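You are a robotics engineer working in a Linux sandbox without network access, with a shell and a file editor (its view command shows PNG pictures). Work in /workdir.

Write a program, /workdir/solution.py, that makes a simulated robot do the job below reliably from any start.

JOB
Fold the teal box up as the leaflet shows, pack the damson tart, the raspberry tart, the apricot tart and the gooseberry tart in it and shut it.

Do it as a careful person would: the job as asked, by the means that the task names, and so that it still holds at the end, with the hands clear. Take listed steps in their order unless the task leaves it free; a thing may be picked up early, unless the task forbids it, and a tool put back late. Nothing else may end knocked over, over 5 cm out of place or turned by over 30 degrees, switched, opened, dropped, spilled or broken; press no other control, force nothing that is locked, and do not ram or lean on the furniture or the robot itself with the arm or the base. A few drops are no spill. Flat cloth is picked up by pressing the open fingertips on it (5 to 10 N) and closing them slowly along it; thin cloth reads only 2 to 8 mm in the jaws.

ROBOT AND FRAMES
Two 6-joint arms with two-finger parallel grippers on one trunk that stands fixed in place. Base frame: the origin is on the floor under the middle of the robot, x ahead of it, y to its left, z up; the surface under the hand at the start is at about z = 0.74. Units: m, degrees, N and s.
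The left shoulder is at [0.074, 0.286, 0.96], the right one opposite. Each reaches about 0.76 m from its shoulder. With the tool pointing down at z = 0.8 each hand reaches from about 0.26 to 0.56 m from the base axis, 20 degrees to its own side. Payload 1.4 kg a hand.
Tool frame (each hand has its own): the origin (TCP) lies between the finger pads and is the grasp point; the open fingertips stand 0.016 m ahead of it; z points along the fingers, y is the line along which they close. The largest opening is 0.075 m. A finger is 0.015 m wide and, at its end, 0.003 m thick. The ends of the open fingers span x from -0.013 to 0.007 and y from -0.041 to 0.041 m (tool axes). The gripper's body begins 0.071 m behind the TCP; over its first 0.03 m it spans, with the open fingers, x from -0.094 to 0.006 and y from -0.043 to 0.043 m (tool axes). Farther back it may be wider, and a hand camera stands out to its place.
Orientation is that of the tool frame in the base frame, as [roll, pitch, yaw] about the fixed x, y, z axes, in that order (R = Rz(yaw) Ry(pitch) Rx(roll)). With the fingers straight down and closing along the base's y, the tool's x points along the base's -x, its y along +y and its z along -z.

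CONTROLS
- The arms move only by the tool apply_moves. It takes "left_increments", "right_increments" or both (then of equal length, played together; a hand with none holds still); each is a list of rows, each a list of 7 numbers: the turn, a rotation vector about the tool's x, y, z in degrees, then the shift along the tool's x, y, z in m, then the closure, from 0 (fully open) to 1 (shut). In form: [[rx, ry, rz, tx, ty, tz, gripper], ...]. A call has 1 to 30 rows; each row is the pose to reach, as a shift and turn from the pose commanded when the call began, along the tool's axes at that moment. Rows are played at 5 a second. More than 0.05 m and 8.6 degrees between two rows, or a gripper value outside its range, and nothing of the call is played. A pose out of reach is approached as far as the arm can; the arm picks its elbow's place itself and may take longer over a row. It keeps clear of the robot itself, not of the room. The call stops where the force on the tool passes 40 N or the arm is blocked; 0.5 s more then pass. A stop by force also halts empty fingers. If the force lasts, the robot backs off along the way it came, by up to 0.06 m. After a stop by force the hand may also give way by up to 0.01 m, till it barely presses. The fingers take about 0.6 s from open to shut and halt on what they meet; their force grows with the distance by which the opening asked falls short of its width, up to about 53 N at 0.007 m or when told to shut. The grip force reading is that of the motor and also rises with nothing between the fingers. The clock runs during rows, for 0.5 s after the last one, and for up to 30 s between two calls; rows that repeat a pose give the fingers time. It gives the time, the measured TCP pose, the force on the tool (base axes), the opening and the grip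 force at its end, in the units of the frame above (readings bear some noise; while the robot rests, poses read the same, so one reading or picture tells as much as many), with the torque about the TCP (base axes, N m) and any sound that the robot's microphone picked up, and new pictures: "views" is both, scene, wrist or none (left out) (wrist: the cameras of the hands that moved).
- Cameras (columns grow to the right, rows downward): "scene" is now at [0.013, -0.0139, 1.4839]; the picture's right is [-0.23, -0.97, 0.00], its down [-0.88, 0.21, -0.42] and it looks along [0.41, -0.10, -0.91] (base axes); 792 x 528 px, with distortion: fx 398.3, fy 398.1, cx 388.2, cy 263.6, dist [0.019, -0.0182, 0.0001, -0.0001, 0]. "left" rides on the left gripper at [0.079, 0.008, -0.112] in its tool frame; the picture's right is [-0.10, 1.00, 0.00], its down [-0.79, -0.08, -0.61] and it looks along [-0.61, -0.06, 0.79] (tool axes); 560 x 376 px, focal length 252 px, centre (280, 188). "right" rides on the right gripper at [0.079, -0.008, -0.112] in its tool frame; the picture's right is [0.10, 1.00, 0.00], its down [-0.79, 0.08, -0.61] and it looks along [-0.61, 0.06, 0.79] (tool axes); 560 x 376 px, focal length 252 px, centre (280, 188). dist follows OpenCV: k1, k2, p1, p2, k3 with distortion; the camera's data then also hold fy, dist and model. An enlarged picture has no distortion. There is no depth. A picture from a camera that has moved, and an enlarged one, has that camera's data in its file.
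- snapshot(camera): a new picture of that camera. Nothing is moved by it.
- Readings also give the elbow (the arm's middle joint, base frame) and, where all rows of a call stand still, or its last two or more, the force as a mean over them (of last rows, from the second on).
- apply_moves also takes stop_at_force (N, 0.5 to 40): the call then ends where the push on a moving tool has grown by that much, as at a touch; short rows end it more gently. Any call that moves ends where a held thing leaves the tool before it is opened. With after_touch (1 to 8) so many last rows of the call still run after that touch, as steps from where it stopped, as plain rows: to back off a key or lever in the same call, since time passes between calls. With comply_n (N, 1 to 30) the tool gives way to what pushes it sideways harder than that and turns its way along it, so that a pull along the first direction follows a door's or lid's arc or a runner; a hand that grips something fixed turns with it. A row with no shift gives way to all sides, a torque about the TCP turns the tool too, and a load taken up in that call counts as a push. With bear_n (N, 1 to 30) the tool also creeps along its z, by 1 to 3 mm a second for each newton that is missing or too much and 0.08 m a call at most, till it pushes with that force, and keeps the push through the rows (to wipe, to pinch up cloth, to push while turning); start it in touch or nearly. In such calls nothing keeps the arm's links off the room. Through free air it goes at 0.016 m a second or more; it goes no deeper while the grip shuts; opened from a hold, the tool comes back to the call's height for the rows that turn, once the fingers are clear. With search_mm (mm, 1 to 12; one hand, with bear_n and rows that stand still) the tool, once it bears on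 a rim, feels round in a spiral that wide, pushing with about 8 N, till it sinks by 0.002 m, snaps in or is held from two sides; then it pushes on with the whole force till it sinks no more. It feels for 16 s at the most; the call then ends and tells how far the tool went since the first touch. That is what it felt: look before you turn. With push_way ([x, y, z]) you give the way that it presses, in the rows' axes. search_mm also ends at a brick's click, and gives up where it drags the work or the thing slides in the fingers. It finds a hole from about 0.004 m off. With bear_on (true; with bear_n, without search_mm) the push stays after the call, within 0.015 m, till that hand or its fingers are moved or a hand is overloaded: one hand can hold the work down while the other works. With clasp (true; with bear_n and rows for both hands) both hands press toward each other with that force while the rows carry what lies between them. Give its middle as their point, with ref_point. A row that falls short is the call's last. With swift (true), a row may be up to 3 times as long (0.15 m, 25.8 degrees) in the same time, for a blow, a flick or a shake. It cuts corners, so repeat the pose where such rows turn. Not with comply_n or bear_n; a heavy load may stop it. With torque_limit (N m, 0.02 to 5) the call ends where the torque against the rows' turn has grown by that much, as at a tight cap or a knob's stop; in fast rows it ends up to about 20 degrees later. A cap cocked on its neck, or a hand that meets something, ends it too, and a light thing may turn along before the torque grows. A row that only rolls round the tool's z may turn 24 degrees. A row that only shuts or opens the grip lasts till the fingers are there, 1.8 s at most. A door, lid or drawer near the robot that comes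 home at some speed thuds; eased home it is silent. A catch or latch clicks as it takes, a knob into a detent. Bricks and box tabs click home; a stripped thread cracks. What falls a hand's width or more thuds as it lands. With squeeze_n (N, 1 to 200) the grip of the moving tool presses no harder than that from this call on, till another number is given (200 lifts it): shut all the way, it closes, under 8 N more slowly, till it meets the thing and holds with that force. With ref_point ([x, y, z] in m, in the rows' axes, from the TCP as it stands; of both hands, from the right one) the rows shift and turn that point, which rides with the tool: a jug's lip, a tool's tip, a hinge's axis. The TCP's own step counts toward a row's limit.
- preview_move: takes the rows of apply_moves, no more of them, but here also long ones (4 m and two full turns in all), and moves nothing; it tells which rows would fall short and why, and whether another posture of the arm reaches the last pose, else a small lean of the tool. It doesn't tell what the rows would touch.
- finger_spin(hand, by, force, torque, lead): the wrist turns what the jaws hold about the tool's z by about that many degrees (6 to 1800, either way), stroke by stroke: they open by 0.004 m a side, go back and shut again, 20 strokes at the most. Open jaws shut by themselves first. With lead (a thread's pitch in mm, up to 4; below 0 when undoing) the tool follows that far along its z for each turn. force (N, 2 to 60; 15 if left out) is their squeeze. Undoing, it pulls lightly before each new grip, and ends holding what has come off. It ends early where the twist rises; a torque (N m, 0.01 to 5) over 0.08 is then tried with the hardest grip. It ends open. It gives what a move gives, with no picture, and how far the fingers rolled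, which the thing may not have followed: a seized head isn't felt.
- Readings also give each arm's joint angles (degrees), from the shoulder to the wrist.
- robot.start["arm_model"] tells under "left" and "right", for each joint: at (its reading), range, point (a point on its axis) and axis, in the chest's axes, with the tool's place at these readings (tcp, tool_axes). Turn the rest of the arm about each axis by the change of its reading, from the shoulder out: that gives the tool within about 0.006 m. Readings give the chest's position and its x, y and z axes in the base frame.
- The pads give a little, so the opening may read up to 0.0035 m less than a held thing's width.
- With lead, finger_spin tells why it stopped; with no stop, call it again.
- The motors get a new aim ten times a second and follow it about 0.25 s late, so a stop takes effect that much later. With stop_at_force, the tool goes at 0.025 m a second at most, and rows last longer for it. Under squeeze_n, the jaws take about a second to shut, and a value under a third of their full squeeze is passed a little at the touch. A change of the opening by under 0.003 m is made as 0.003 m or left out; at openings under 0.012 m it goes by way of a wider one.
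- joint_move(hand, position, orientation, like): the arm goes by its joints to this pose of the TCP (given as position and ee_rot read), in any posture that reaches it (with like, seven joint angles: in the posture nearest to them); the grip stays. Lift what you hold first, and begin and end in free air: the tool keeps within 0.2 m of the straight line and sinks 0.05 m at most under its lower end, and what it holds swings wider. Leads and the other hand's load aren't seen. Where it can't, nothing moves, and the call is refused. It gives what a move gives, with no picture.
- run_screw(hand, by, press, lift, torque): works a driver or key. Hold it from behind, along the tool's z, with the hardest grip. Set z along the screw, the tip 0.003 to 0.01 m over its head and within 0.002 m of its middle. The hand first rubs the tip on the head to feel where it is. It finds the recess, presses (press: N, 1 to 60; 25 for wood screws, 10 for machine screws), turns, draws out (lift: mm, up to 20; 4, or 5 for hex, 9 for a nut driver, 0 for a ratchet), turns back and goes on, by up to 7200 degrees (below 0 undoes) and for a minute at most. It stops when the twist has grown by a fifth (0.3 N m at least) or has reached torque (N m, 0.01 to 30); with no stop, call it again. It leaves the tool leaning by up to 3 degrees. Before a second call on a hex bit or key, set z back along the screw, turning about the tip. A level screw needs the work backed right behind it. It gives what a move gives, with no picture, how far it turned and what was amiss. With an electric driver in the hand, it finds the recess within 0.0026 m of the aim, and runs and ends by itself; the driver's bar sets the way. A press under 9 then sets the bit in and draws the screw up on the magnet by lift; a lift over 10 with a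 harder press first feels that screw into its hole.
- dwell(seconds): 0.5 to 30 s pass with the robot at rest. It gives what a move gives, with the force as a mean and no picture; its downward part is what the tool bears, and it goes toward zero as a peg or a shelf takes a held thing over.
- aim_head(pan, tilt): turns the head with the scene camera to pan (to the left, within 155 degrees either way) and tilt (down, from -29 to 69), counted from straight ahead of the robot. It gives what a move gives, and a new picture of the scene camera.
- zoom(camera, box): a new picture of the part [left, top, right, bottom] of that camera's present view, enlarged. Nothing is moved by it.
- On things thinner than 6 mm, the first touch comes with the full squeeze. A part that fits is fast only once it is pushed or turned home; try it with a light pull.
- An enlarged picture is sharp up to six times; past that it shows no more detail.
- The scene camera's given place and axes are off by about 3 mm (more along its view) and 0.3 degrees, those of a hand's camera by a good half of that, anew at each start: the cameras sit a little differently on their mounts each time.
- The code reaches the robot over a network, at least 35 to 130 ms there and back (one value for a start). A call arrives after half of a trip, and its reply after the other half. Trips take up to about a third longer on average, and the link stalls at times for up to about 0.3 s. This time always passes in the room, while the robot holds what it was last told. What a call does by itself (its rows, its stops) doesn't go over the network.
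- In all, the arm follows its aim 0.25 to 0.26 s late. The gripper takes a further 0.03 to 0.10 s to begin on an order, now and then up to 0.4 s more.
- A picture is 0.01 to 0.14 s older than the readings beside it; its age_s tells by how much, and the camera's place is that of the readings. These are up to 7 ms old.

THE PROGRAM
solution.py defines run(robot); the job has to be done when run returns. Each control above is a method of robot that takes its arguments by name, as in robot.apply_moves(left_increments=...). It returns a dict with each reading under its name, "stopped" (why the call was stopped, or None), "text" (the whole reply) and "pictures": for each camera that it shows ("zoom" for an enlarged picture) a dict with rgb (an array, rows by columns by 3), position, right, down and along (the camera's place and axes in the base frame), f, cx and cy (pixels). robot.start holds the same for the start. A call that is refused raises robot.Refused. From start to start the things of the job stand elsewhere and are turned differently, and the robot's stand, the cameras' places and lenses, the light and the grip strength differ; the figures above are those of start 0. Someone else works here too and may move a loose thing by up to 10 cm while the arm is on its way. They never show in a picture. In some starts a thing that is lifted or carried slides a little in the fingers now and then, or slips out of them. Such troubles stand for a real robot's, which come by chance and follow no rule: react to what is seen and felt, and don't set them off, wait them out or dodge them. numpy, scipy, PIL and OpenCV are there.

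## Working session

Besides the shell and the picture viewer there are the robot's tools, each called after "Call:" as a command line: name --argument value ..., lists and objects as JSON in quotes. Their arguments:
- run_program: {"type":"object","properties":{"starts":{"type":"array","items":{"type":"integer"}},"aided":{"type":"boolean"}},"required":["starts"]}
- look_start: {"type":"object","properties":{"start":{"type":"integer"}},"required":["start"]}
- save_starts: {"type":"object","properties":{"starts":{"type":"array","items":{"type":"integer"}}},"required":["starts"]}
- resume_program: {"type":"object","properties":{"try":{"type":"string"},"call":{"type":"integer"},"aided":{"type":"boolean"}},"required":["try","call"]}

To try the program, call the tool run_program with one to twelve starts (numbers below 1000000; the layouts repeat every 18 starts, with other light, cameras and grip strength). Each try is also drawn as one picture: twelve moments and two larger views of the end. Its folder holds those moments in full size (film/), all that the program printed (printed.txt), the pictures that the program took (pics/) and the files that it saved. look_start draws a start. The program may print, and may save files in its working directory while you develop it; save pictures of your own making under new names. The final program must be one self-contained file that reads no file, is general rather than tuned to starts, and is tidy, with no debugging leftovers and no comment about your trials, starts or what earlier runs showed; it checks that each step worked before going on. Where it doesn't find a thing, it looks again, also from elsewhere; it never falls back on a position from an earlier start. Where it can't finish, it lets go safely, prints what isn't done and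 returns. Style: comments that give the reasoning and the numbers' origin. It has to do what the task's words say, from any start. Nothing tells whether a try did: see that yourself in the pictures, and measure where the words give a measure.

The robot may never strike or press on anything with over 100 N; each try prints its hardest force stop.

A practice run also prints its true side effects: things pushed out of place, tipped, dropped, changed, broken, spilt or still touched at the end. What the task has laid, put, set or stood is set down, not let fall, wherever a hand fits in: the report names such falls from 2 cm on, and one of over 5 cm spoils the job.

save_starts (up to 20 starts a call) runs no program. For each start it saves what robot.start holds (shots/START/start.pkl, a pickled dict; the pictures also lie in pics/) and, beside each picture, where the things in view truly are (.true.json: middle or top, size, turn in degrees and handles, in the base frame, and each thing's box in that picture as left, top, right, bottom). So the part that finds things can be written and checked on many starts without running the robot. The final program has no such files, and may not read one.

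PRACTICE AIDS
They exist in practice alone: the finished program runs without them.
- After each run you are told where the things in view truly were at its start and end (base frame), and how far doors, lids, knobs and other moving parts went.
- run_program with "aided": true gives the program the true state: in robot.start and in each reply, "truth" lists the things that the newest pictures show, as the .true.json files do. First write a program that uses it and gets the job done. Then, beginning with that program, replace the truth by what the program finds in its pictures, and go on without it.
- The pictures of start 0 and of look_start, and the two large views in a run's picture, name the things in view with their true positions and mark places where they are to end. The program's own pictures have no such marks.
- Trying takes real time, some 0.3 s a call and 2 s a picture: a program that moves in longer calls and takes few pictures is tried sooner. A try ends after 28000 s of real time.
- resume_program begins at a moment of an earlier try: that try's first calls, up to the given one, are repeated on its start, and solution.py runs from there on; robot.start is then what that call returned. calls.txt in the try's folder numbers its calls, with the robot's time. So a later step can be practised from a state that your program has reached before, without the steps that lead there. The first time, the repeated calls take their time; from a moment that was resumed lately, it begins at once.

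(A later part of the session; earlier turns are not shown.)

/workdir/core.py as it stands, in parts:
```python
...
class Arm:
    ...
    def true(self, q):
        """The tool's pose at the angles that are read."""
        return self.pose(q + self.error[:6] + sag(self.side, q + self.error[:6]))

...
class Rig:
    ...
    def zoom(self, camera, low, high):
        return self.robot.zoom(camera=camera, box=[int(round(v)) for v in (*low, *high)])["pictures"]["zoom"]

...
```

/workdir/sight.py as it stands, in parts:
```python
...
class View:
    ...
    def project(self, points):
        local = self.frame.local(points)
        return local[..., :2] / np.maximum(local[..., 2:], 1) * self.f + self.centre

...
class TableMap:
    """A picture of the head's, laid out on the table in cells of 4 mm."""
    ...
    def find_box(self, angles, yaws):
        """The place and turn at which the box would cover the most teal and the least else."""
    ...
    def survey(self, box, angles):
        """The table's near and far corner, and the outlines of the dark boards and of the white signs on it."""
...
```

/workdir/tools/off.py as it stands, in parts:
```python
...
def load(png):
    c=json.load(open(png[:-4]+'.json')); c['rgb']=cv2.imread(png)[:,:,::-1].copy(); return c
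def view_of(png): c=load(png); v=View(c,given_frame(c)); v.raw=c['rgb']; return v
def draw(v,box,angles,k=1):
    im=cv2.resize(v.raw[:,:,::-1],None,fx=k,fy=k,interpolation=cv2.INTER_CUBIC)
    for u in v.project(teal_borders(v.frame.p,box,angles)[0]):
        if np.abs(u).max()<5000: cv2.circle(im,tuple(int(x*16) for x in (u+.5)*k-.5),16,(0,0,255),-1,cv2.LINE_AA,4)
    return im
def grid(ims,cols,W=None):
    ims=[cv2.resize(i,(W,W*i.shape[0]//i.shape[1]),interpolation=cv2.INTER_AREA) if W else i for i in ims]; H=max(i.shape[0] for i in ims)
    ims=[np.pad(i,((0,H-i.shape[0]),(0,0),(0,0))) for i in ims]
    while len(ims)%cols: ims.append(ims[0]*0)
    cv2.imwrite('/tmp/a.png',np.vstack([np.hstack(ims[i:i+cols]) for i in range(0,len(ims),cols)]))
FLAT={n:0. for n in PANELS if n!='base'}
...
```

```bash
cd /workdir && cat steps.py
```

```text
# ---------------------------------------------------------------- folding

def hold(point, heading, flip, pitch=0.0):
    """A grip on the faces of the card, in the flat blank's axes: where the fingers end and which way they point.

    With pitch the hand leans toward its camera's side, in the card's plane.
    """
    z = vec(cos(heading), sin(heading), 0)
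    return placed((*point, 0), axes(z, flip * np.cross(EZ, z)) @ turn(-pitch * EY), TIP)


FRONT_PANELS = ('front', 'top', 'inner', 'fearL', 'fearR')


class Job:
    PINCH_PRESS = 28.0    # at a friction of 0.6 the inner finger then bears the squeeze
    PINCH_SQUEEZE = 14.0
    GRIP = 30.0
    ROCK = True

    def __init__(self, robot):
        self.rig = Rig(robot)
        self.left, self.right, self.head = self.rig.left, self.rig.right, Head(self.rig)
        self.box, self.angles = None, {name: 0.0 for name in PANELS if name != "base"}
        self.tarts, self.things = {}, np.zeros((0, 3))

    def panel(self, name, box=None, **angles):
        """From the flat blank's axes to the robot's, for one panel; the box and its angles may be supposed others."""
        return (box or self.box) * panel_frames({**self.angles, **angles})[name]

    def choose(self, arm, plans, without=(), angles=None):
        """Of plans (cost, ways) the one that best keeps off the joints' stops and all but some panels.

        A way at which the box has been moved says so in its attribute box.
        """
        points, best = card_points(angles or self.angles, without), (-np.inf, -np.inf, None)
        for cost, ways in sorted(plans, key=lambda plan: plan[0]):
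            room = min(8, *map(arm.margin, ways))
            for way in ways:
                if room < 0 or room - cost <= best[0]:
                    break
                room = min(room, self.rig.clearance(arm, way.tool, way.opening, (way.box or self.box)(points)))
            if room >= 0 and room - cost > best[0]:
                best = room - cost, room, ways
        if best[2] is None:
            raise Failed("the %s hand finds no way to the box" % arm.name)
        print('#plan cost %.1f room %.1f' % (best[1] - best[0], best[1]))
        return best[2]

    def obstacles(self):
        card = [self.box(card_points(self.angles))] if self.box else []
        return np.vstack(card + [self.things] + [TART_SKIN + place for place in self.tarts.values()])

    def go(self, arm, way):
        self.rig.travel(arm, way.tool, way.opening, self.obstacles())

    def park(self, arm):
        """Out to the side, where the head sees past the arm."""
        self.go(arm, Way(arm.pose(vec(-72, 10, 80, 75, 90, 0)), arm.way.opening))

    def viewpoints(self, arm, count):
        """Poses from which a hand sees the blank, chosen to tell the most about the arm's errors."""
        random, points, found = np.random.default_rng(0), self.obstacles(), []
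        for _ in range(4000):
            # The camera sees best 22 degrees off the tool's axis, just past the fingertips.
            target, distance = self.box((0, random.uniform(-90, 150), 0)), random.uniform(230, 400)
            R = turn((*random.normal(0, 28, 2), 0)) @ turn(random.uniform(-120, 120) * EZ) @ axes(-EZ, -EX)
            tool = placed(target, R, vec(79, 0, -112) + distance * vec(-0.37, 0, 0.93))
            if (R[2, 0] * 0.37 - R[2, 2] * 0.93 > 0.6 and arm.margin(Way(tool)) > 6 and len(found) < 250
                    and self.rig.clearance(arm, tool, FULL_OPENING, points) > 50 and tool(TIP)[2] > TABLE + 70):
                q = arm.joints(Way(tool))
                # A turn of each joint, and a shift of the foot, move the tool so.
                slopes = np.c_[np.stack([difference(arm.pose(q + change), tool) for change in np.eye(6)], 1), np.eye(6, 3)]
                slopes /= VIEW_NOISE[:, None] * (distance / 250) ** 2
                found.append((q, slopes.T @ slopes))
        certainty, chosen = np.diag(ERROR_SPREAD[:9] ** -2.0), []
        while found and len(chosen) < count:
            q, gain = found.pop(int(np.argmax([np.linalg.slogdet(certainty + gain)[1] for _, gain in found])))
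            certainty = certainty + gain
            chosen.append(q)
        tour = [arm.q]
        while chosen:
            tour.append(chosen.pop(int(np.argmin([np.abs(q - tour[-1]).max() for q in chosen]))))
        return [arm.pose(q) for q in tour[1:]]

    def pinch(self, arm, name, places, end=43.0):
        """Raise a panel that lies on the table, far enough for a finger to get under it.

        One finger presses on the card inside the crease, the other squeezes the panel's edge, and the hand
        rolls about the first. The forces stay within the hand, so neither the light blank nor the soft arm
        has to take them. The edge creeps off the fingertip within seconds, so it is one quick stroke.
        """
        inset, first = 13.0, -3.0  # rolled back at first, so that the outer finger reaches the table
        length = reach_of(name)

        def chord(angle):
            """From the inner fingertip to the lower corner of the edge: how far out and how far up."""
            return (inset + length * cos(angle) + CARD / 2 * sin(angle),
                    length * sin(angle) - CARD / 2 * (1 + cos(angle)))

        out, up = chord(self.angles[name])
        on_pad = max(up * cos(first) - out * sin(first), 0)
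        stroke = []
        for out, up in map(chord, np.linspace(self.angles[name], end, 9)):
            width = np.sqrt(out ** 2 + up ** 2 - on_pad ** 2)
            stroke.append((atan2(up, out) - atan2(on_pad, width), width))
        (_, width), (last, narrow) = stroke[0], stroke[-1]
        wide = min(width + 12, FULL_OPENING)

        def plan(along, finger):
            crease = self.panel(PANELS[name][0]) * crease_frame(name, along)

            def way(roll, width, opening, press=0.0, lift=0.0):
                at = fingertip(finger, width)
                R = turn(roll * EY) @ axes(-EZ, finger * EY)
                return Way(crease * placed((inset, 0, CARD / 2 + lift), R, at), opening, -press * EZ, at)

            return [way(first, wide, wide, lift=12), way(first, wide, wide, lift=-1),
                    way(first, wide, wide, self.PINCH_PRESS), way(first, width, width - 2, self.PINCH_PRESS),
                    *[way(roll, w, 0, self.PINCH_PRESS) for roll, w in stroke[1:]],
                    way(last, narrow + 14, narrow + 14, 8), way(last, narrow + 14, narrow + 14, lift=-1),
                    way(last / 2, narrow + 14, narrow + 14, lift=45)]

        ways = self.choose(arm, [(cost, plan(along, finger)) for cost, along in places for finger in (1, -1)],
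                           [other for other in PANELS if hangs_on(other, name) or other == PANELS[name][0]])
        rig = self.rig
        self.go(arm, ways[0])
        rig.move(arm, ways[1:3], step=5, squeeze_n=self.PINCH_SQUEEZE)
        rig.move(arm, [ways[3]] * 2, step=8)
        rig.jaws(arm, 0, rows=1)
        rig.move(arm, ways[4:-3] + [ways[-4]])
        arm.way.opening = narrow
        rig.move(arm, [ways[-3]] * 2, step=10)
        rig.move(arm, ways[-2:], step=15)
        self.angles[name] = 18.0

    def bend(self, arm, name, grips, end, goal=None, press=5.0):
        """Take a panel by its faces and turn it about its crease, while the table keeps the rest from turning.

        A grip is (cost, hold, angle): the panel comes to that angle as the fingers close. With a goal the
        box is drawn there on the way. A lid that stands up is laid on the table meanwhile, by rocking the box.
        """
        start, goal = self.angles[name], goal or self.box
        rest = max(start, KEPT * end)
        rock = self.angles["back"] + self.angles["lid"] if PANELS[name][0] == "lid" and (name == "flap" or self.ROCK) else 0

        def plan(grip, angle):
            def way(angle, box, press=0.0, opening=0.0):
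                return Way(self.panel(name, box, **{name: angle}) * grip, opening, -press * EZ, box=box)

            # The panel lies aslant between the open fingers, its edge on the outer pad.
            slant, aligned = angle - start, way(angle, self.box).tool
            crease = crease_frame(name)
            edge = crease((-reach_of(name), crease.local(grip(TIP))[1], 0))
            depth = min(np.linalg.norm(edge - grip(TIP)), 30)
            opening = depth * abs(np.tan(np.radians(slant))) + 24
            inward = self.panel(name, **{name: angle}).R @ EZ
            shift = self.panel(name)(edge) - self.panel(name, **{name: angle})(edge) + inward * (opening / 2 - 12)
            around, upright, off = aligned + shift, max(angle, min(end, 80)), way(rest, goal, opening=40.0)
            return ([Way(around + -(depth + 15) * around.R[:, 2], opening), Way(around, opening), Way(around, opening - 16),
                     way(angle, self.box, press / 2 * (not rock)), way(upright, self.box, press / 2 * (not rock))]
                    + [way(upright, rocked(self.box.toward(goal, t), t * rock), t * press / 3) for t in (0.25, 0.5, 0.75, 1)]
                    + [way(a, rocked(goal, rock), press) for a in np.linspace(upright, end, 7)[1:]]
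                    + [way(a, rocked(goal, rock)) for a in np.linspace(end, rest, 5)[1:]]
                    + [way(rest, rocked(goal, t * rock)) for t in (0.67, 0.33, 0) if rock]
                    + [off, Way(off.tool + -(depth + 15) * off.tool.R[:, 2], 40.0, box=goal)])

        ways = self.choose(arm, [(cost, plan(grip, angle)) for cost, grip, angle in grips],
                           [other for other in PANELS if hangs_on(other, name)])
        rig = self.rig
        self.go(arm, ways[0])
        rig.move(arm, ways[1:3], step=10, squeeze_n=self.GRIP)
        rig.jaws(arm, 0, rows=1)
        rig.move(arm, ways[3:15], step=18)
        rig.wait(7)
        rig.move(arm, ways[15:-2])
        rig.jaws(arm, 40, rows=2)
        rig.move(arm, ways[-1:])
        self.box, self.angles[name] = goal, rest

    def from_edge(self, name, places):
        """Grips that reach in over a panel's outer edge, with the hand leaning as far out as the panel needs."""
        start, length, grips = self.angles[name], reach_of(name), []
        aloft = PANELS[name][0] == "lid"
        for angle in sorted({max(start, a) for a in ((0, 10, 20) if name == 'flap' else (25, 40, 55, 62, 70, 80) if aloft else (55, 62, 70, 80))}):
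            if angle - start > 56:  # with a friction of 0.6 the fingers would squeeze the panel out
                continue
            depth = 20 if aloft else min(25, (length * sin(start) - 3) / sin(angle))
            for cost, along in places:
                crease = crease_frame(name, along)
                for flip in (1, -1):
                    for pitch in (-35, -20, 0, 20, 35) if aloft else (0, 25):
                        grips.append((cost + (angle - start) / 12 + abs(pitch) / 12,
                                      hold(crease((depth - length, 0, 0))[:2], crease.yaw, flip, pitch), angle))
        return grips

    def raise_panel(self, name, places, end, enough, goal=None):
        for _ in range(5):
            self.look()
            angle = self.angles[name]
            if angle > enough:
                return
            if angle < 13 and PANELS[name][0] == "base":
                self.pinch(self.left, name, places)
            else:
                self.bend(self.left, name, self.from_edge(name, places), end, goal)
        raise Failed("a panel does not stay up")

    def fold_ear(self, name, press=5.0):
        across, along = (1 if name[-1] == "R" else -1), (1 if name[0] == "b" else -1)
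        for _ in range(3):
            self.look()
            if self.angles[name] > 76:
                return
            grips = []
            for flip in (1, -1):
                # The fingers widen to one side; they have to stay clear of the side wall.
                outward = hold((0, 0), 90 + 90 * across, flip).R[1, 0] * along < 0
                point = (across * (SIDE_EDGE - 24), along * (EAR_CREASE + (28 if outward else 42)))
                grips.append((0 if outward else 1, hold(point, 90 + 90 * across, flip), self.angles[name]))
            self.bend(self.left, name, grips, 150, press=press)
        raise Failed("an ear does not stay in")

    def fold_front(self):
        """Lift the front wall against the ears and roll the inner wall over them, with the left hand holding the box."""
        rig, left, right, box = self.rig, self.left, self.right, self.box
        pivot = Frame((0, FLAP_EDGE, 0))
        tilted = box * pivot * Frame(R=turn(-6.5 * EX)) * pivot.inverse()

        def holding(flip):
            grip = hold((25 - SIDE_EDGE, 60), 0, flip)
            grip = hold((25 - SIDE_EDGE, 60), 0, flip, 35 if grip.R[1, 0] > 0 else -20)
            at = self.panel("sideL") * grip
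            return [Way(at + 45 * EZ, 30), Way(at, 30), Way(self.panel("sideL", sideL=90) * grip, 0, -5 * EZ),
                    Way(self.panel("sideL", tilted, sideL=90) * grip, 0)]

        def rolling(pitch):
            def way(y, z, lean, opening, push=0.0, press=0.0):
                R = turn(lean * EX) @ axes(-EZ, -EX) @ turn(-pitch * EY)
                at = fingertip(1, opening)
                return Way(box * placed((0, y, z), R, at), opening, box.R @ vec(0, push, -press), at)

            return [way(*point) for point in (
                (-215, 40, 40, 0), (-205, 16, 40, 0), (-164, 16, 40, 0),
                (-164, 50, 40, 0, 0, -1), (-148, 70, 40, 0, 1, -1), (-120, 76, 40, 0, 2), (-90, 80, 35, 45, 3),
                (-70, 79, 35, 45, 4, 2), (-55, 69, 35, 45, 4, 4), (-46, 50, 17, 45, 3, 5), (-44, 33, 0, 45, 2, 5),
                (-50, 19, 0, 38, 1, 3), (-60, 8, 0, 28, 0, 1), (-74, 8, 0, 14))]

        holds = self.choose(left, [(0, holding(flip)) for flip in (1, -1)], ['sideL'])
        rolls = self.choose(right, [(pitch / 10, rolling(pitch)) for pitch in (0, 15, 25, 35)], list(PANELS)[:-1])
        self.go(left, holds[0])
        rig.move(left, holds[1:2], step=10, squeeze_n=self.GRIP)
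        rig.jaws(left, 0, rows=1)
        rig.move(left, holds[2:], step=8)
        self.go(right, rolls[0])
        rig.move(right, rolls[1:3], step=10, squeeze_n=self.GRIP)
        rig.move(left, holds[2:3], step=8)
        for way in rolls[3:]:
            rig.move(right, [way], step=10)
        rig.jaws(right, 0, rows=3)
        print(rig.reply['text'][-300:]) if rig.clicks else 0
        rig.jaws(right, 40, rows=3)
        rig.move(right, [Way(right.way.tool + 60 * EZ)])
        snap(self, (0, -90, 30), 200)

    def take_front(self, arm, path):
        """Grip the double wall from above, so that the box can be brought along a path of (pose, press).

        Gives the ways of that path.
        """
        def plan(along, flip, pitch):
            grip = placed((along, 3.3 - END_CREASE, 17), axes(-EZ, flip * EX) @ turn(-pitch * EY), TIP)
            around = self.box * grip
            return ([Way(around + 45 * self.box.R[:, 2], 36), Way(around, 36)]
                    + [Way(box * grip, 0, -press * EZ, box=box) for box, press in path])

        ways = self.choose(arm, [(abs(along) / 20 + abs(pitch) / 12, plan(along, flip, pitch)) for along in (-30, 0, 30)
                                 for flip in (1, -1) for pitch in (-30, -15, 0, 15, 30, 45)], FRONT_PANELS)
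        self.go(arm, ways[0])
        self.rig.move(arm, ways[1:2], step=12, squeeze_n=self.GRIP + 10)
        self.rig.jaws(arm, 0, rows=1)
        return ways[2:]

    def let_go(self, arm):
        self.rig.move(arm, [Way(arm.way.tool, 0)])
        self.rig.jaws(arm, 36, rows=2)
        self.rig.move(arm, [Way(arm.way.tool + 45 * self.box.R[:, 2])])

    def press_top(self, force):
        """The right fingertips bear on the double wall, with the hand leaning out of the left one's way."""
        def plan(along, lean, pitch):
            R = turn(lean * EX) @ axes(-EZ, -EX) @ turn(-pitch * EY)
            corner = vec(5 * np.sign(pitch), 0, 16)
            return [Way(self.box * placed((along, 4 - END_CREASE, z), R, corner), 0, -press * EZ, corner)
                    for z, press in ((72, 0), (54, 0), (51, force))]

        ways = self.choose(self.right, [((25 - lean) / 5 + pitch / 12, plan(0, lean, pitch))
                                        for lean in (15, 25) for pitch in (0, 15, 30)], FRONT_PANELS)
        self.go(self.right, ways[0])
        self.rig.move(self.right, ways[1:] + ways[-1:], step=8, squeeze_n=15)

    def lift(self, arm, height=45):
        self.rig.move(arm, [Way(arm.way.tool + 5 * EZ), Way(arm.way.tool + height * EZ)])

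    def raise_back(self, goal):
        """Stand the tray on the back wall and set it down again: the table does the bending, and the lid comes up."""
        top = 82
        up, down = np.linspace(0, top, 13), np.linspace(top, 0, 13)[1:]
        ways = self.take_front(self.left, [(self.box.toward(goal, t), 0) for t in (0, 0.5, 1)]
                               + [(rocked(goal, a), 1 + 7 * a / top) for a in up]
                               + [(rocked(goal, a), max(a - 35, 0) / 6) for a in down])
        self.rig.move(self.left, ways[:16])
        self.rig.wait(7)
        self.rig.move(self.left, ways[16:])
        self.box, self.angles["back"] = goal, 33.0
        self.let_go(self.left)

    def shift_box(self, goal):
        self.rig.move(self.left, self.take_front(self.left, [(self.box.toward(goal, t), 0) for t in np.linspace(0, 1, 5)]))
        self.box = goal
        self.let_go(self.left)

    # ------------------------------------------------------------ packing

    def tart_plans(self, name, box):
        """Ways to carry a tart into the box: (cost, arm, ways), the best first."""
        start = self.tarts[name]
        others = [place for other, place in self.tarts.items() if other != name]
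        points = np.vstack([box(card_points(self.angles)), self.things] + [TART_SKIN + place for place in others])
        spots = [box((x, y, CARD)) for x in (-SPOT, SPOT) for y in (-SPOT, SPOT)]
        spots = [spot for spot in spots if all(np.linalg.norm(spot - place) > TART_WIDTH + 4 for place in others)]
        plans = []
        for arm in (self.right, self.left):
            for pitch in (0, 12, 24, 36, 44):
                def grasp(place, heading, rise=0.0):
                    """The pads are on the tart's middle, and the fingers' lowest corner is 4 mm over its underside."""
                    R = turn(heading * EZ) @ axes(-EZ, -EX) @ turn(-pitch * EY)
                    return placed(place + (rise + 4 + 7 * cos(pitch) + 6 * sin(pitch)) * EZ, R, (0, 0, 9))

                def graded(place, opening):
                    found = []
                    for heading in range(-120, 121, 15):
                        room = min(8, *(arm.margin(Way(grasp(place, heading, rise))) for rise in (0, 65)))
                        for rise in (0, 20, 45):
                            if room > 0:
                                room = min(room, self.rig.clearance(arm, grasp(place, heading, rise), opening, points))
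                        if room > 0:
                            found.append((8 - room + abs(heading) / 60, heading, place))
                    return sorted(found, key=lambda entry: entry[0])[:2]

                picks = graded(start, FULL_OPENING)
                for put_cost, end, spot in sum((graded(spot, TART_WIDTH + 10) for spot in spots if picks), []):
                    for pick_cost, heading, _ in picks:
                        # Low over the other tarts as far as the box, so that a slip would be a short fall.
                        low, high = start[2] + TART_HEIGHT + 10, box.p[2] + WALL + 15
                        ways = [Way(grasp(start, heading, 45), FULL_OPENING), Way(grasp(start, heading), FULL_OPENING)]
                        for t in np.linspace(0, 1, 13):
                            place = start + t * (spot - start)
                            place[2] = high if np.abs(box.local(place)[:2]).max() < 175 else low
                            ways.append(Way(grasp(place, heading + t * (end - heading)), 0))
                        ways += [Way(grasp(spot, end, -0.5), 0), Way(grasp(spot, end, 65), TART_WIDTH + 10)]
                        if min(map(arm.margin, ways)) > 0 and all(
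                                self.rig.clearance(arm, way.tool, TART_WIDTH, points) > 4 for way in ways[2:-2]):
                            reach = np.linalg.norm(spot - vec(60, 300 * arm.side, 740))
                            plans.append((pick_cost + put_cost + pitch / 8 - reach / 15, arm, ways))
                            break
        return sorted(plans, key=lambda plan: plan[0])

    def pack(self, name):
        plans = self.tart_plans(name, self.box)
        if not plans:
            raise Failed("no hand can bring the %s tart into the box" % name)
        _, arm, ways = plans[0]
        rig = self.rig
        self.go(arm, ways[0])
        rig.move(arm, ways[1:2] * 2, step=10, squeeze_n=3)
        rig.jaws(arm, TART_WIDTH + 8, rows=1)
        rig.jaws(arm, 0, rows=1)
        rig.move(arm, ways[2:-2], step=20)
        rig.move(arm, ways[-2:-1] * 2, step=8)
        rig.jaws(arm, ways[-1].opening, rows=3)
        rig.move(arm, ways[-1:], step=12)

    # ------------------------------------------------------------ shutting

    def shut(self):
        rig, left, right = self.rig, self.left, self.right
        first = self.angles["back"], self.angles["lid"]

        def guarding(lean, pitch):
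            R = turn(lean * EX) @ axes(-EZ, -EX) @ turn(-pitch * EY)
            at = fingertip(-1, 17)
            return [Way(self.box * placed((0, y, z), R, at), 17, -press * EZ, at)
                    for y, z, press in ((-100, 70, 0), (-92, 42, 0), (-89, 37, 3))]

        def pushing(flip, pitch):
            def way(back, lid, along, lean, up=0.0, off=0.0, press=0.0):
                R = turn(-lean * EX) @ axes(-EZ, flip * EX) @ turn(-pitch * EY)
                at = vec(5 * np.sign(pitch) * (not up), flip * (2.2 + up / 6), 16 - up)
                point = panel_frames({"back": back, "lid": lid})["lid"]((0, LID_CREASE + along, -CARD / 2 - off))
                return Way(self.box * placed(point, R, at), 0, -press * EZ, at)

            return [way(*first, 195, 50, 20, 10), way(*first, 166, 50, 20), way(55, 3, 164, 50, 20), way(75, 6, 164, 45, 20),
                    way(88, 8, 140, 38), way(90, 18, 130, 25), way(90, 32, 118, 12), way(90, 45, 106, 5),
                    way(90, 55, 98, 0), way(90, 65, 90, 0), way(90, 73, 85, 0), way(90, 78, 85, 0), way(90, 82, 85, 0, press=3),
                    way(90, 89, 100, 0, press=3), way(90, 89, 120, 0, press=10), way(90, 89, 120, 0, press=10), way(90, 89, 120, 0, off=4), way(90, 89, 120, 0, off=50)]

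        guard = self.choose(right, [(abs(lean - 30) / 5 + pitch / 12, guarding(lean, pitch)) for lean in (30, 35) for pitch in (0, 15, 30)], FRONT_PANELS)
        push = self.choose(left, [(abs(pitch) / 12, pushing(flip, pitch)) for flip in (1, -1) for pitch in (0, 15, 30, -15)],
                           ["back", "lid", "flap", "wingL", "wingR"])
        self.go(right, guard[0])
        rig.move(right, guard[1:] + guard[-1:], step=8, squeeze_n=15)
        self.go(left, push[0])
        rig.move(left, push[1:-5], step=12)
        VIEWS[0] = 'scene'
        rig.move(right, [Way(guard[-1].tool + -45 * guard[-1].tool.R[:, 2], 17)], step=10)
        for way in push[-5:]:
            rig.move(left, [way], step=8)
```

```bash
cd /workdir && cat dev.py collect.py exp.py tools/build.sh tools/scan.py tools/off.py tools/last.sh
```

```text
# ---------------------------------------------------------------- practice only
np.set_printoptions(precision=1, suppress=True, linewidth=200)
ERR = {'left': np.array([0.6,0.3,-0.21,2.55,1.52,0.86,10.39,1.54,-4.08,0.3,0.3,-6.4]),
       'right': np.array([1.54,-0.03,-0.29,-2.75,5.31,2.06,-11.3,1.69,-3.01,1.5,0.6,-3.8])}
NAMES = {'left side':'sideL','right side':'sideR','left front ear':'fearL','right front ear':'fearR','left back ear':'bearL','right back ear':'bearR',
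         'front wall':'front','wall top':'top','inner wall':'inner','back wall':'back','lid':'lid','lid flap':'flap','left lid wing':'wingL','right lid wing':'wingR'}
def truth(job):
    """box pose and angles from the aid"""
    for t in job.rig.reply.get('truth', []):
        if t['name'].endswith('tart'): job.tarts[t['name'].split()[0]] = vec(*t['centre']) * 1000 - 9 * EZ
    T = {t['name'][9:]: t for t in job.rig.reply.get('truth', []) if t['name'].startswith('teal box')}
    for k, n in NAMES.items():
        if k in T: job.angles[n] = T[k]['now']
    tilt = T.get('', {}).get('tilt', 0) if T.get('', {}).get('centre', [0,0,0])[2] > 0.75 and job.angles['back'] > 10 else 0
    F = panel_frames(job.angles); A, B = [], []; F = {k: rocked(Frame(), tilt) * f for k, f in F.items()}
    for k, n in list(NAMES.items()) + [('', 'base')]:
        if k in T and n in MID: A.append(F[n](MID[n])[:2]); B.append(np.array(T[k]['centre'][:2]) * 1000)
    if len(A) < 3: return
    A, B = np.array(A), np.array(B); a, b = A - A.mean(0), B - B.mean(0)
    yaw = atan2((a[:,0]*b[:,1]-a[:,1]*b[:,0]).sum(), (a*b).sum()); c = B.mean(0) - turn(yaw*EZ)[:2,:2] @ A.mean(0)
    job.box = level(*c, 740, yaw); job.tilt = T.get('', {}).get('tilt', 0)
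MID = {'base':(0,0,0),'sideL':(-105.6,0,0),'sideR':(105.6,0,0),'fearL':(-106,-112.7,0),'fearR':(106,-112.7,0),'bearL':(-106,110.7,0),'bearR':(106,110.7,0),
       'front':(0,-110.7,0),'top':(0,-138.1,0),'back':(0,110.8,0),'lid':(0,216.5,0),'flap':(0,317.5,0)}
def state(job, say=''):
    old = job.box, job.angles; job.angles = dict(SHOWN) if SHOWN else dict(job.angles); truth(job)
    s = '%s t%.0f box %.1f %.1f y%.1f t%.0f | ' % (say, job.rig.reply['clock'], *job.box.p[:2], job.box.yaw, job.tilt) + ' '.join('%s=%.1f' % kv for kv in job.angles.items() if (say == 'END' and abs(kv[1]) > 1.5 or abs(kv[1] - SHOWN.get(kv[0], kv[1])) > 0.9))
    SHOWN.update({k: v for k, v in job.angles.items() if say == 'END' or abs(v - SHOWN.get(k, 999)) > 0.9}); box = job.box; job.box, job.angles = old
    return s, box
SHOWN = {}
def trace(job):
    move = job.rig.move
    def traced(arm, ways, *a, **k):
        stop = move(arm, ways, *a, **k)
        if VERBOSE[0]:
            import sys
            f = sys._getframe(1); f = f.f_back if f.f_code.co_name in ('jaws', 'travel') else f
            s, box = state(job, '%s:%s' % (f.f_code.co_name, arm.name[0]))
            w = arm.way; at = box.local(arm.tool(w.at)); e = at - box.local(w.tool(w.at))
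            print(s, '| at', at, 'e', e, 'F', (arm.force @ box.R).round(), 'o%.1f g%.0f' % (arm.opening, arm.grip), (stop or '')[:60], 'CLICK' if 'click' in job.rig.reply['text'].lower() else '')
        return stop
    job.rig.move = traced
VERBOSE = [1]; SYNC = True
def setup(robot):
    job = Job(robot); job.box = level(435, 58.3, 740, 5.62); job.tilt = 0
    for arm in (job.rig.left, job.rig.right): arm.error = ERR[arm.name]; arm.settle(); arm.way.opening = 0 if arm.grip > 8 else arm.opening; SYNC and job.rig.sync(arm)
    job.look = lambda *a, **k: truth(job)
    truth(job); trace(job); explain(job); return job
def snap(job, P, w=300, cam='scene'):
    c = job.rig.robot.snapshot(camera=cam)['pictures'][cam] if cam != 'scene' or 'cam' not in SHOWN_CAM else SHOWN_CAM['cam']
    if cam != 'scene': return
    SHOWN_CAM['cam'] = c; d = job.box(P) / 1000 - c['position']; u = c['cx'] + c['f'] * (d @ c['right']) / (d @ c['along']); v = c['cy'] + c['f'] * (d @ c['down']) / (d @ c['along'])
    u = np.clip(u, w/2, 792-w/2); v = np.clip(v, w/3, 528-w/3)
    job.rig.robot.zoom(camera='scene', box=[int(u-w/2), int(v-w/3), int(u+w/2), int(v+w/3)])
SHOWN_CAM = {}
def see(job, t='', P=(0, 100, 30), w=300, park=True):
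    if park:
        for arm in (job.left, job.right):
            if abs(arm.q[0] + 72) > 3: job.park(arm)
    r = job.rig.robot.aim_head(pan=20, tilt=62); job.rig.take(r); SHOWN_CAM['cam'] = r['pictures']['scene']; job.look(); snap(job, P, w); print(state(job, t)[0], 'clicks', job.rig.clicks)
def run(robot):
    import traceback
    job = setup(robot)
    try: main(job)
    except Exception: print(traceback.format_exc()[-900:])
    print(state(job, 'END')[0]); print('\n' * 1500)
def explain(job):
    choose = job.choose
    def wrapped(arm, plans, without=(), angles=None):
        try: return choose(arm, plans, without, angles)
        except Failed:
            fr = panel_frames(angles or job.angles); out = []
            for cost, ways in sorted(plans, key=lambda p: -min(map(arm.margin, p[1])))[:5]:
                worst = (99,)
                for i, w in enumerate(ways):
                    m = arm.margin(w); worst = min(worst, (m, i, 'joint %s' % (None if m < -89 else arm.joints(w).round())))
                    if m < -89: continue
                    worst = min(worst, (job.rig.clearance(arm, w.tool, w.opening, []), i, 'table/arm'))
                    for n in fr:
                        if n not in without:
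                            c = job.rig.clearance(arm, w.tool, w.opening, (w.box or job.box)(fr[n](SPREAD[n])))
                            if c < worst[0] - .01: worst = (c, i, n)
                out.append((worst, cost))
            for worst, cost in sorted(out, reverse=True)[:3]: print('#  room %.1f at way %d: %s' % worst, 'cost %.1f' % cost)
            raise
    job.choose = wrapped
def run(robot):
    import pickle, time, traceback
    np.set_printoptions(precision=1, suppress=True, linewidth=200)
    job = Job(robot); rig = job.rig; log = {'views': [], 'truth': None}
    try:
        for arm in (job.left, job.right): job.park(arm)
        job.head.aim(); log['truth'] = rig.reply.get('truth')
        wide = job.head.view(); job.box = TableMap(wide).find_box(job.angles)
        job.box = fit_box(wide, job.box, job.angles, (14, 8, 4, 2), vec(30, 30, .01, .001, .001, 10))[0]
        job.head.view(job.box(card_points(job.angles)))
        T = {t['name']: t for t in log['truth']}
        job.tarts = {n: vec(*t['centre']) * 1000 - 9 * EZ for n, t in T.items() if n.endswith('tart')}
        job.head.view(np.vstack([TART_SKIN + p for p in job.tarts.values()]))
        job.things = np.array([(max(600, job.box(card_points(job.angles))[:, 0].max() + 30), y, z) for y in range(-100, 600, 20) for z in range(740, 1020, 20)], float)
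        for arm in (job.left, job.right):
            t = time.time(); views = job.viewpoints(arm, 12); print(arm.name, len(views), round(time.time() - t, 1))
            for tool in views:
                job.go(arm, Way(tool, FULL_OPENING)); rig.wait(.5)
                r = robot.zoom(camera=arm.name, box=[0, 0, 560, 376]); pic = r['pictures']['zoom']
                log['views'].append((arm.name, {k: v for k, v in rig.reply.items() if k not in ('pictures', 'truth')}, {k: v for k, v in pic.items() if k != 'rgb'}))
            job.park(arm)
        print(list(r.keys()), pic['rgb'].shape)
    except Exception: print(traceback.format_exc()[-900:])
    pickle.dump(log, open('log.pkl', 'wb'))
def main(job):
    job.box=level(419.7,137.8,740,15.4); job.angles.update(sideL=89,sideR=88.5,fearL=90,fearR=90,front=89.5,top=86,inner=93,bearR=85,bearL=88,wingL=85,wingR=86,back=31,lid=-1,flap=85); rig=job.rig
    job.look(); job.shut(); snap(job,(0,0,40),200)
    job.rig.wait(10); see(job,'after',(0,0,40),150)
cat core.py model.py sight.py steps.py dev.py exp.py > solution.py && python3 tools/dry.py $1
import sys,time,pickle,os,numpy as np
exec(''.join(open('/workdir/'+f).read() for f in ('core.py','model.py','sight.py','paths.py')+(('steps.py',) if 'JOB' in globals() else ())))
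np.set_printoptions(precision=1,suppress=True,linewidth=200)
def reply(qs):
    d={'clock':0,'stopped':None,'text':'','truth':[]}
    for h,q in qs.items():
        T=forward(1 if h=='left' else -1,np.array(q,float))[0]
        d.update({h+'_position':(T.p/1000).tolist(),h+'_ee_rot':Rotation.from_matrix(T.R).as_euler('xyz',degrees=True),h+'_opening':.075,h+'_force':[0,0,0],h+'_gripper_force':0,h+'_joint angles':np.insert(q,2,0)})
    return d
class R: start=reply({h:(-72,10,80,75,90,0) for h in('left','right')})
rig=Rig(R()); NONE=np.zeros((0,3))
L=lambda x,y,yaw:level(x,y,740,yaw)
FLAT={n:0. for n in PANELS if n!='base'}
SIDES=dict(FLAT,sideL=79,sideR=79); EARS=dict(SIDES,fearL=80,fearR=80)
TRAY=dict(FLAT,sideL=89,sideR=89,fearL=90,fearR=90,front=90,top=82,inner=97); BEARS=dict(TRAY,bearR=85,bearL=88)
UP=dict(BEARS,wingL=17,wingR=17,back=32,lid=-2); READY=dict(UP,wingL=85,wingR=85,flap=85)
LAYOUTS=[(368,126,37),(476,154,-13),(435,58,6),(518,296,-12),(325,297,14),(426,81,-25),(347,221,-36),(488,114,-16),(388,35,-2),(341,189,35),(314,326,19),(344,268,-15),(434,338,-5),(408,82,13),(468,136,-23),(328,156,-5),(350,87,52),(463,248,17)]
def show(b): return '  .  ' if b is None else '%s%4.1f'%(b[1].name[0],b[0])
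def chart(ps,yaws,xs=range(500,279,-30),ys=range(400,-1,-50)):
    print('     '+' | '.join(('yaw %d'%a).ljust(3*len(ys)) for a in yaws))
    for x in xs:
        row=[]
        for a in yaws:
            c=''
            for y in ys:
                bs=[]
                for p in ps:
                    bs.append(p.best(rig,L(x,y,a),NONE,1))
                    if bs[-1] is None: break
                c+='  .' if bs[-1] is None else '%s%2d'%('r' if bs[-1][1].name=='right' and len(ps[-1].hands)>1 else ' ',min(b[0] for b in bs))
            row.append(c)
        print(x,' '+' | '.join(row))
import sys,glob,json,time,pickle,cv2,numpy as np
exec(''.join(open('/workdir/'+f).read() for f in ('core.py','model.py','sight.py')))
np.set_printoptions(precision=2,suppress=True,linewidth=200)
def load(png):
    c=json.load(open(png[:-4]+'.json')); c['rgb']=cv2.imread(png)[:,:,::-1].copy(); return c
def view_of(png): c=load(png); v=View(c,given_frame(c)); v.raw=c['rgb']; return v
def draw(v,box,angles,k=1):
    im=cv2.resize(v.raw[:,:,::-1],None,fx=k,fy=k,interpolation=cv2.INTER_CUBIC)
    for u in v.project(teal_borders(v.frame.p,box,angles)[0]):
        if np.abs(u).max()<5000: cv2.circle(im,tuple(int(x*16) for x in (u+.5)*k-.5),16,(0,0,255),-1,cv2.LINE_AA,4)
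    return im
def grid(ims,cols,W=None):
    ims=[cv2.resize(i,(W,W*i.shape[0]//i.shape[1]),interpolation=cv2.INTER_AREA) if W else i for i in ims]; H=max(i.shape[0] for i in ims)
    ims=[np.pad(i,((0,H-i.shape[0]),(0,0),(0,0))) for i in ims]
    while len(ims)%cols: ims.append(ims[0]*0)
    cv2.imwrite('/tmp/a.png',np.vstack([np.hstack(ims[i:i+cols]) for i in range(0,len(ims),cols)]))
FLAT={n:0. for n in PANELS if n!='base'}
def undist(png):
    c=load(png); K=np.array([[c['f'],0,c['cx']-.5],[0,c.get('fy',c['f']),c['cy']-.5],[0,0,1]]); K2=K.copy(); K2[1,1]=c['f']
    if 'dist' in c: c['rgb']=cv2.undistort(c['rgb'],K,np.array(c['dist']),None,K2)
    v=View(c,given_frame(c)); v.raw=c['rgb']; return v
def true_things(s): return {t['name']:t for t in json.load(open('/workdir/shots/%d/pics/000_scene.true.json'%s))['things']}
LAYOUTS=[(368,126,37),(476,154,-13),(435,58,6),(518,296,-12),(325,297,14),(426,81,-25),(347,221,-36),(488,114,-16),(388,35,-2),(341,189,35),(314,326,19),(344,268,-15),(434,338,-5),(408,82,13),(468,136,-23),(328,156,-5),(350,87,52),(463,248,17)]
d=$(ls -d runs/*/ | tail -1); grep -v '^$' $d/printed.txt; python3 tools/mont.py $(basename $d) ${1:-zoom,left,right} ${2:-4} ${3:-400} $4 $5
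```

```bash
cd /workdir && python3 - <<'E'
import json
for s in range(18):
    T=json.load(open('shots/%d/pics/000_scene.true.json'%s))['things']
    out=[]
    for t in T:
        if t['name'].startswith('teal box') and t['name']!='teal box': continue
        out.append('%s %s %s'%(t['name'][:5],[round(v*1000) for v in t.get('centre',t.get('top'))[:2]],round(t.get('turn',t.get('yaw',0))) if 'tart' not in t['name'] else ''))
    print(s,' '.join(out))
print([ (t['name'],{k:v for k,v in t.items() if k not in('name','box')}) for t in T if not t['name'].startswith('teal box ') and 'tart' not in t['name']])
E
ls runs/055*; cat tools/mont.py
```

```text
0 teal  [368, 126] 37 damso [396, -217]  raspb [326, -263]  apric [445, -292]  goose [375, -338]  cooli [385, -278] -147
1 teal  [476, 154] -13 damso [311, -85]  raspb [295, -167]  apric [400, -103]  goose [383, -185]  cooli [347, -135] -101
2 teal  [435, 58] 6 damso [435, -321]  raspb [501, -374]  apric [492, -251]  goose [557, -304]  cooli [496, -312] -39
3 teal  [518, 296] -12 damso [489, -148]  raspb [564, -110]  apric [449, -68]  goose [524, -30]  cooli [507, -89] 27
4 teal  [325, 297] 14 damso [512, -78]  raspb [429, -87]  apric [522, -167]  goose [438, -176]  cooli [475, -127] -174
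5 teal  [426, 81] -25 damso [359, -348]  raspb [425, -296]  apric [304, -276]  goose [370, -225]  cooli [364, -286] 38
6 teal  [347, 221] -36 damso [572, -270]  raspb [570, -186]  apric [482, -272]  goose [480, -188] 
7 teal  [488, 114] -16 damso [429, -376]  raspb [511, -358]  apric [410, -288]  goose [492, -270]  cooli [460, -323] 12
8 teal  [388, 35] -2 damso [526, -325]  raspb [598, -369]  apric [574, -248]  goose [645, -293] 
9 teal  [341, 189] 35 damso [388, -190]  raspb [424, -266]  apric [469, -151]  goose [505, -227]  cooli [446, -209] -64
10 teal  [314, 326] 19 damso [358, -183]  raspb [438, -210]  apric [387, -98]  goose [467, -124]  cooli [412, -154] -18
11 teal  [344, 268] -15 damso [503, -49]  raspb [421, -64]  apric [520, -137]  goose [437, -153] 
12 teal  [434, 338] -5 damso [392, 15]  raspb [319, -28]  apric [438, -63]  goose [365, -105]  cooli [379, -45] -149
13 teal  [408, 82] 13 damso [442, -299]  raspb [381, -241]  apric [380, -364]  goose [319, -307]  cooli [380, -303] 137
14 teal  [468, 136] -23 damso [483, -315]  raspb [544, -257]  apric [422, -249]  goose [483, -192] 
15 teal  [328, 156] -5 damso [567, -119]  raspb [576, -36]  apric [477, -109]  goose [487, -26] 
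16 teal  [350, 87] 52 damso [505, -209]  raspb [427, -176]  apric [470, -292]  goose [392, -259] 
17 teal  [463, 248] 17 damso [386, -218]  raspb [460, -179]  apric [343, -139]  goose [417, -99] 
[('teal box', {'centre': [0.463, 0.248, 0.741], 'size': [0.163, 0.173, 0.003], 'yaw': 17.0, 'tilt': 0, 'foot_top_z': [0.74, 0.743]})]
runs/055_start0:
calls.txt
film
film.png
log.pkl
pics
printed.txt
solution.py

runs/055_start10:
calls.txt
film
film.png
log.pkl
pics
printed.txt
solution.py

runs/055_start12:
calls.txt
film
film.png
log.pkl
pics
printed.txt
solution.py

runs/055_start2:
calls.txt
film
film.png
log.pkl
pics
printed.txt
solution.py

runs/055_start3:
calls.txt
film
film.png
log.pkl
pics
printed.txt
solution.py

runs/055_start8:
calls.txt
film
film.png
log.pkl
pics
printed.txt
solution.py
import sys,cv2,glob,numpy as np
# usage: mont.py run pattern cols [width] [first] [last]
run=sorted(glob.glob('runs/'+sys.argv[1]+'*'))[-1]
fs=sorted(sum([glob.glob(run+'/pics/*'+p+'.png') for p in sys.argv[2].split(',')],[])); cols=int(sys.argv[3]); w=int(sys.argv[4]) if len(sys.argv)>4 else 792
if len(sys.argv)>5: fs=fs[int(sys.argv[5]):(int(sys.argv[6]) if len(sys.argv)>6 else None)]
ims=[]
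for f in fs:
    im=cv2.resize(cv2.imread(f),(w,w*2//3),interpolation=cv2.INTER_AREA); im=(255*(im/255.)**0.7).astype(np.uint8)
    cv2.putText(im,f.split('/')[-1][:-4],(3,14),0,0.5,(0,255,255),1); ims.append(im)
while len(ims)%cols: ims.append(0*ims[0])
cv2.imwrite('/tmp/a.png',np.vstack([np.hstack(ims[i:i+cols]) for i in range(0,len(ims),cols)]))
```

```bash
cd /workdir && ls runs/055_start0/pics | head -8 && cat > /tmp/sv.py <<'E'
exec(open('/workdir/tools/off.py').read())
ims=[]
for s in (0,2,3,8,10,12):
    fs=sorted(glob.glob('/workdir/runs/055_start%d/pics/*zoom.png'%s)); v=view_of(fs[0]); m=TableMap(v)
    t=time.time(); box=m.find_box(FLAT,range(-180,180,6)); near,far,boards,signs=m.survey(box,FLAT); print(s,box.p,box.yaw,near,far,len(boards),len(signs),round(time.time()-t,2),[ (b[:,:2].min(0),b[:,:2].max(0)) for b in signs])
    im=draw(v,box,FLAT)
    for o,c in [(b,(0,255,255)) for b in boards]+[(b,(255,0,255)) for b in signs]+[(np.array([(near[0],near[1],740),(near[0],far[1],740),(far[0],far[1],740),(far[0],near[1],740)]),(0,255,0))]:
        cv2.polylines(im,[np.int32(v.project(o))],True,c,2)
    ims.append(im)
grid(ims,3,640)
E
python3 /tmp/sv.py
```

```text
000_left.json
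000_left.png
000_right.json
000_right.png
000_scene.json
000_scene.png
006_scene.json
006_scene.png
0 [366.95 125.45 740.  ] 36.0 [ 124. -536.  732.] [736. 860. 748.] 1 1 0.12 [(array([520.,  80.]), array([856., 696.]))]
2 [431.97  60.23 740.  ] 6.000000000000001 [ 216. -536.  732.] [736. 856. 748.] 1 1 0.12 [(array([680.,  20.]), array([856., 492.]))]
3 [517.45 298.07 740.  ] -12.0 [ 268. -440.  732.] [736. 960. 748.] 1 1 0.12 [(array([748.,  96.]), array([856., 568.]))]
8 [390.25  37.02 740.  ] 0.0 [ 216. -536.  732.] [736. 860. 748.] 1 1 0.11 [(array([600.,  92.]), array([856., 560.]))]
10 [318.14 325.61 740.  ] 18.0 [ 132. -440.  732.] [736. 960. 748.] 1 1 0.11 [(array([560., 192.]), array([856., 704.]))]
12 [438.2  338.31 740.  ] -6.000000000000001 [ 224. -388.  732.] [ 736. 1004.  748.] 1 1 0.12 [(array([668., 176.]), array([856., 704.]))]
```

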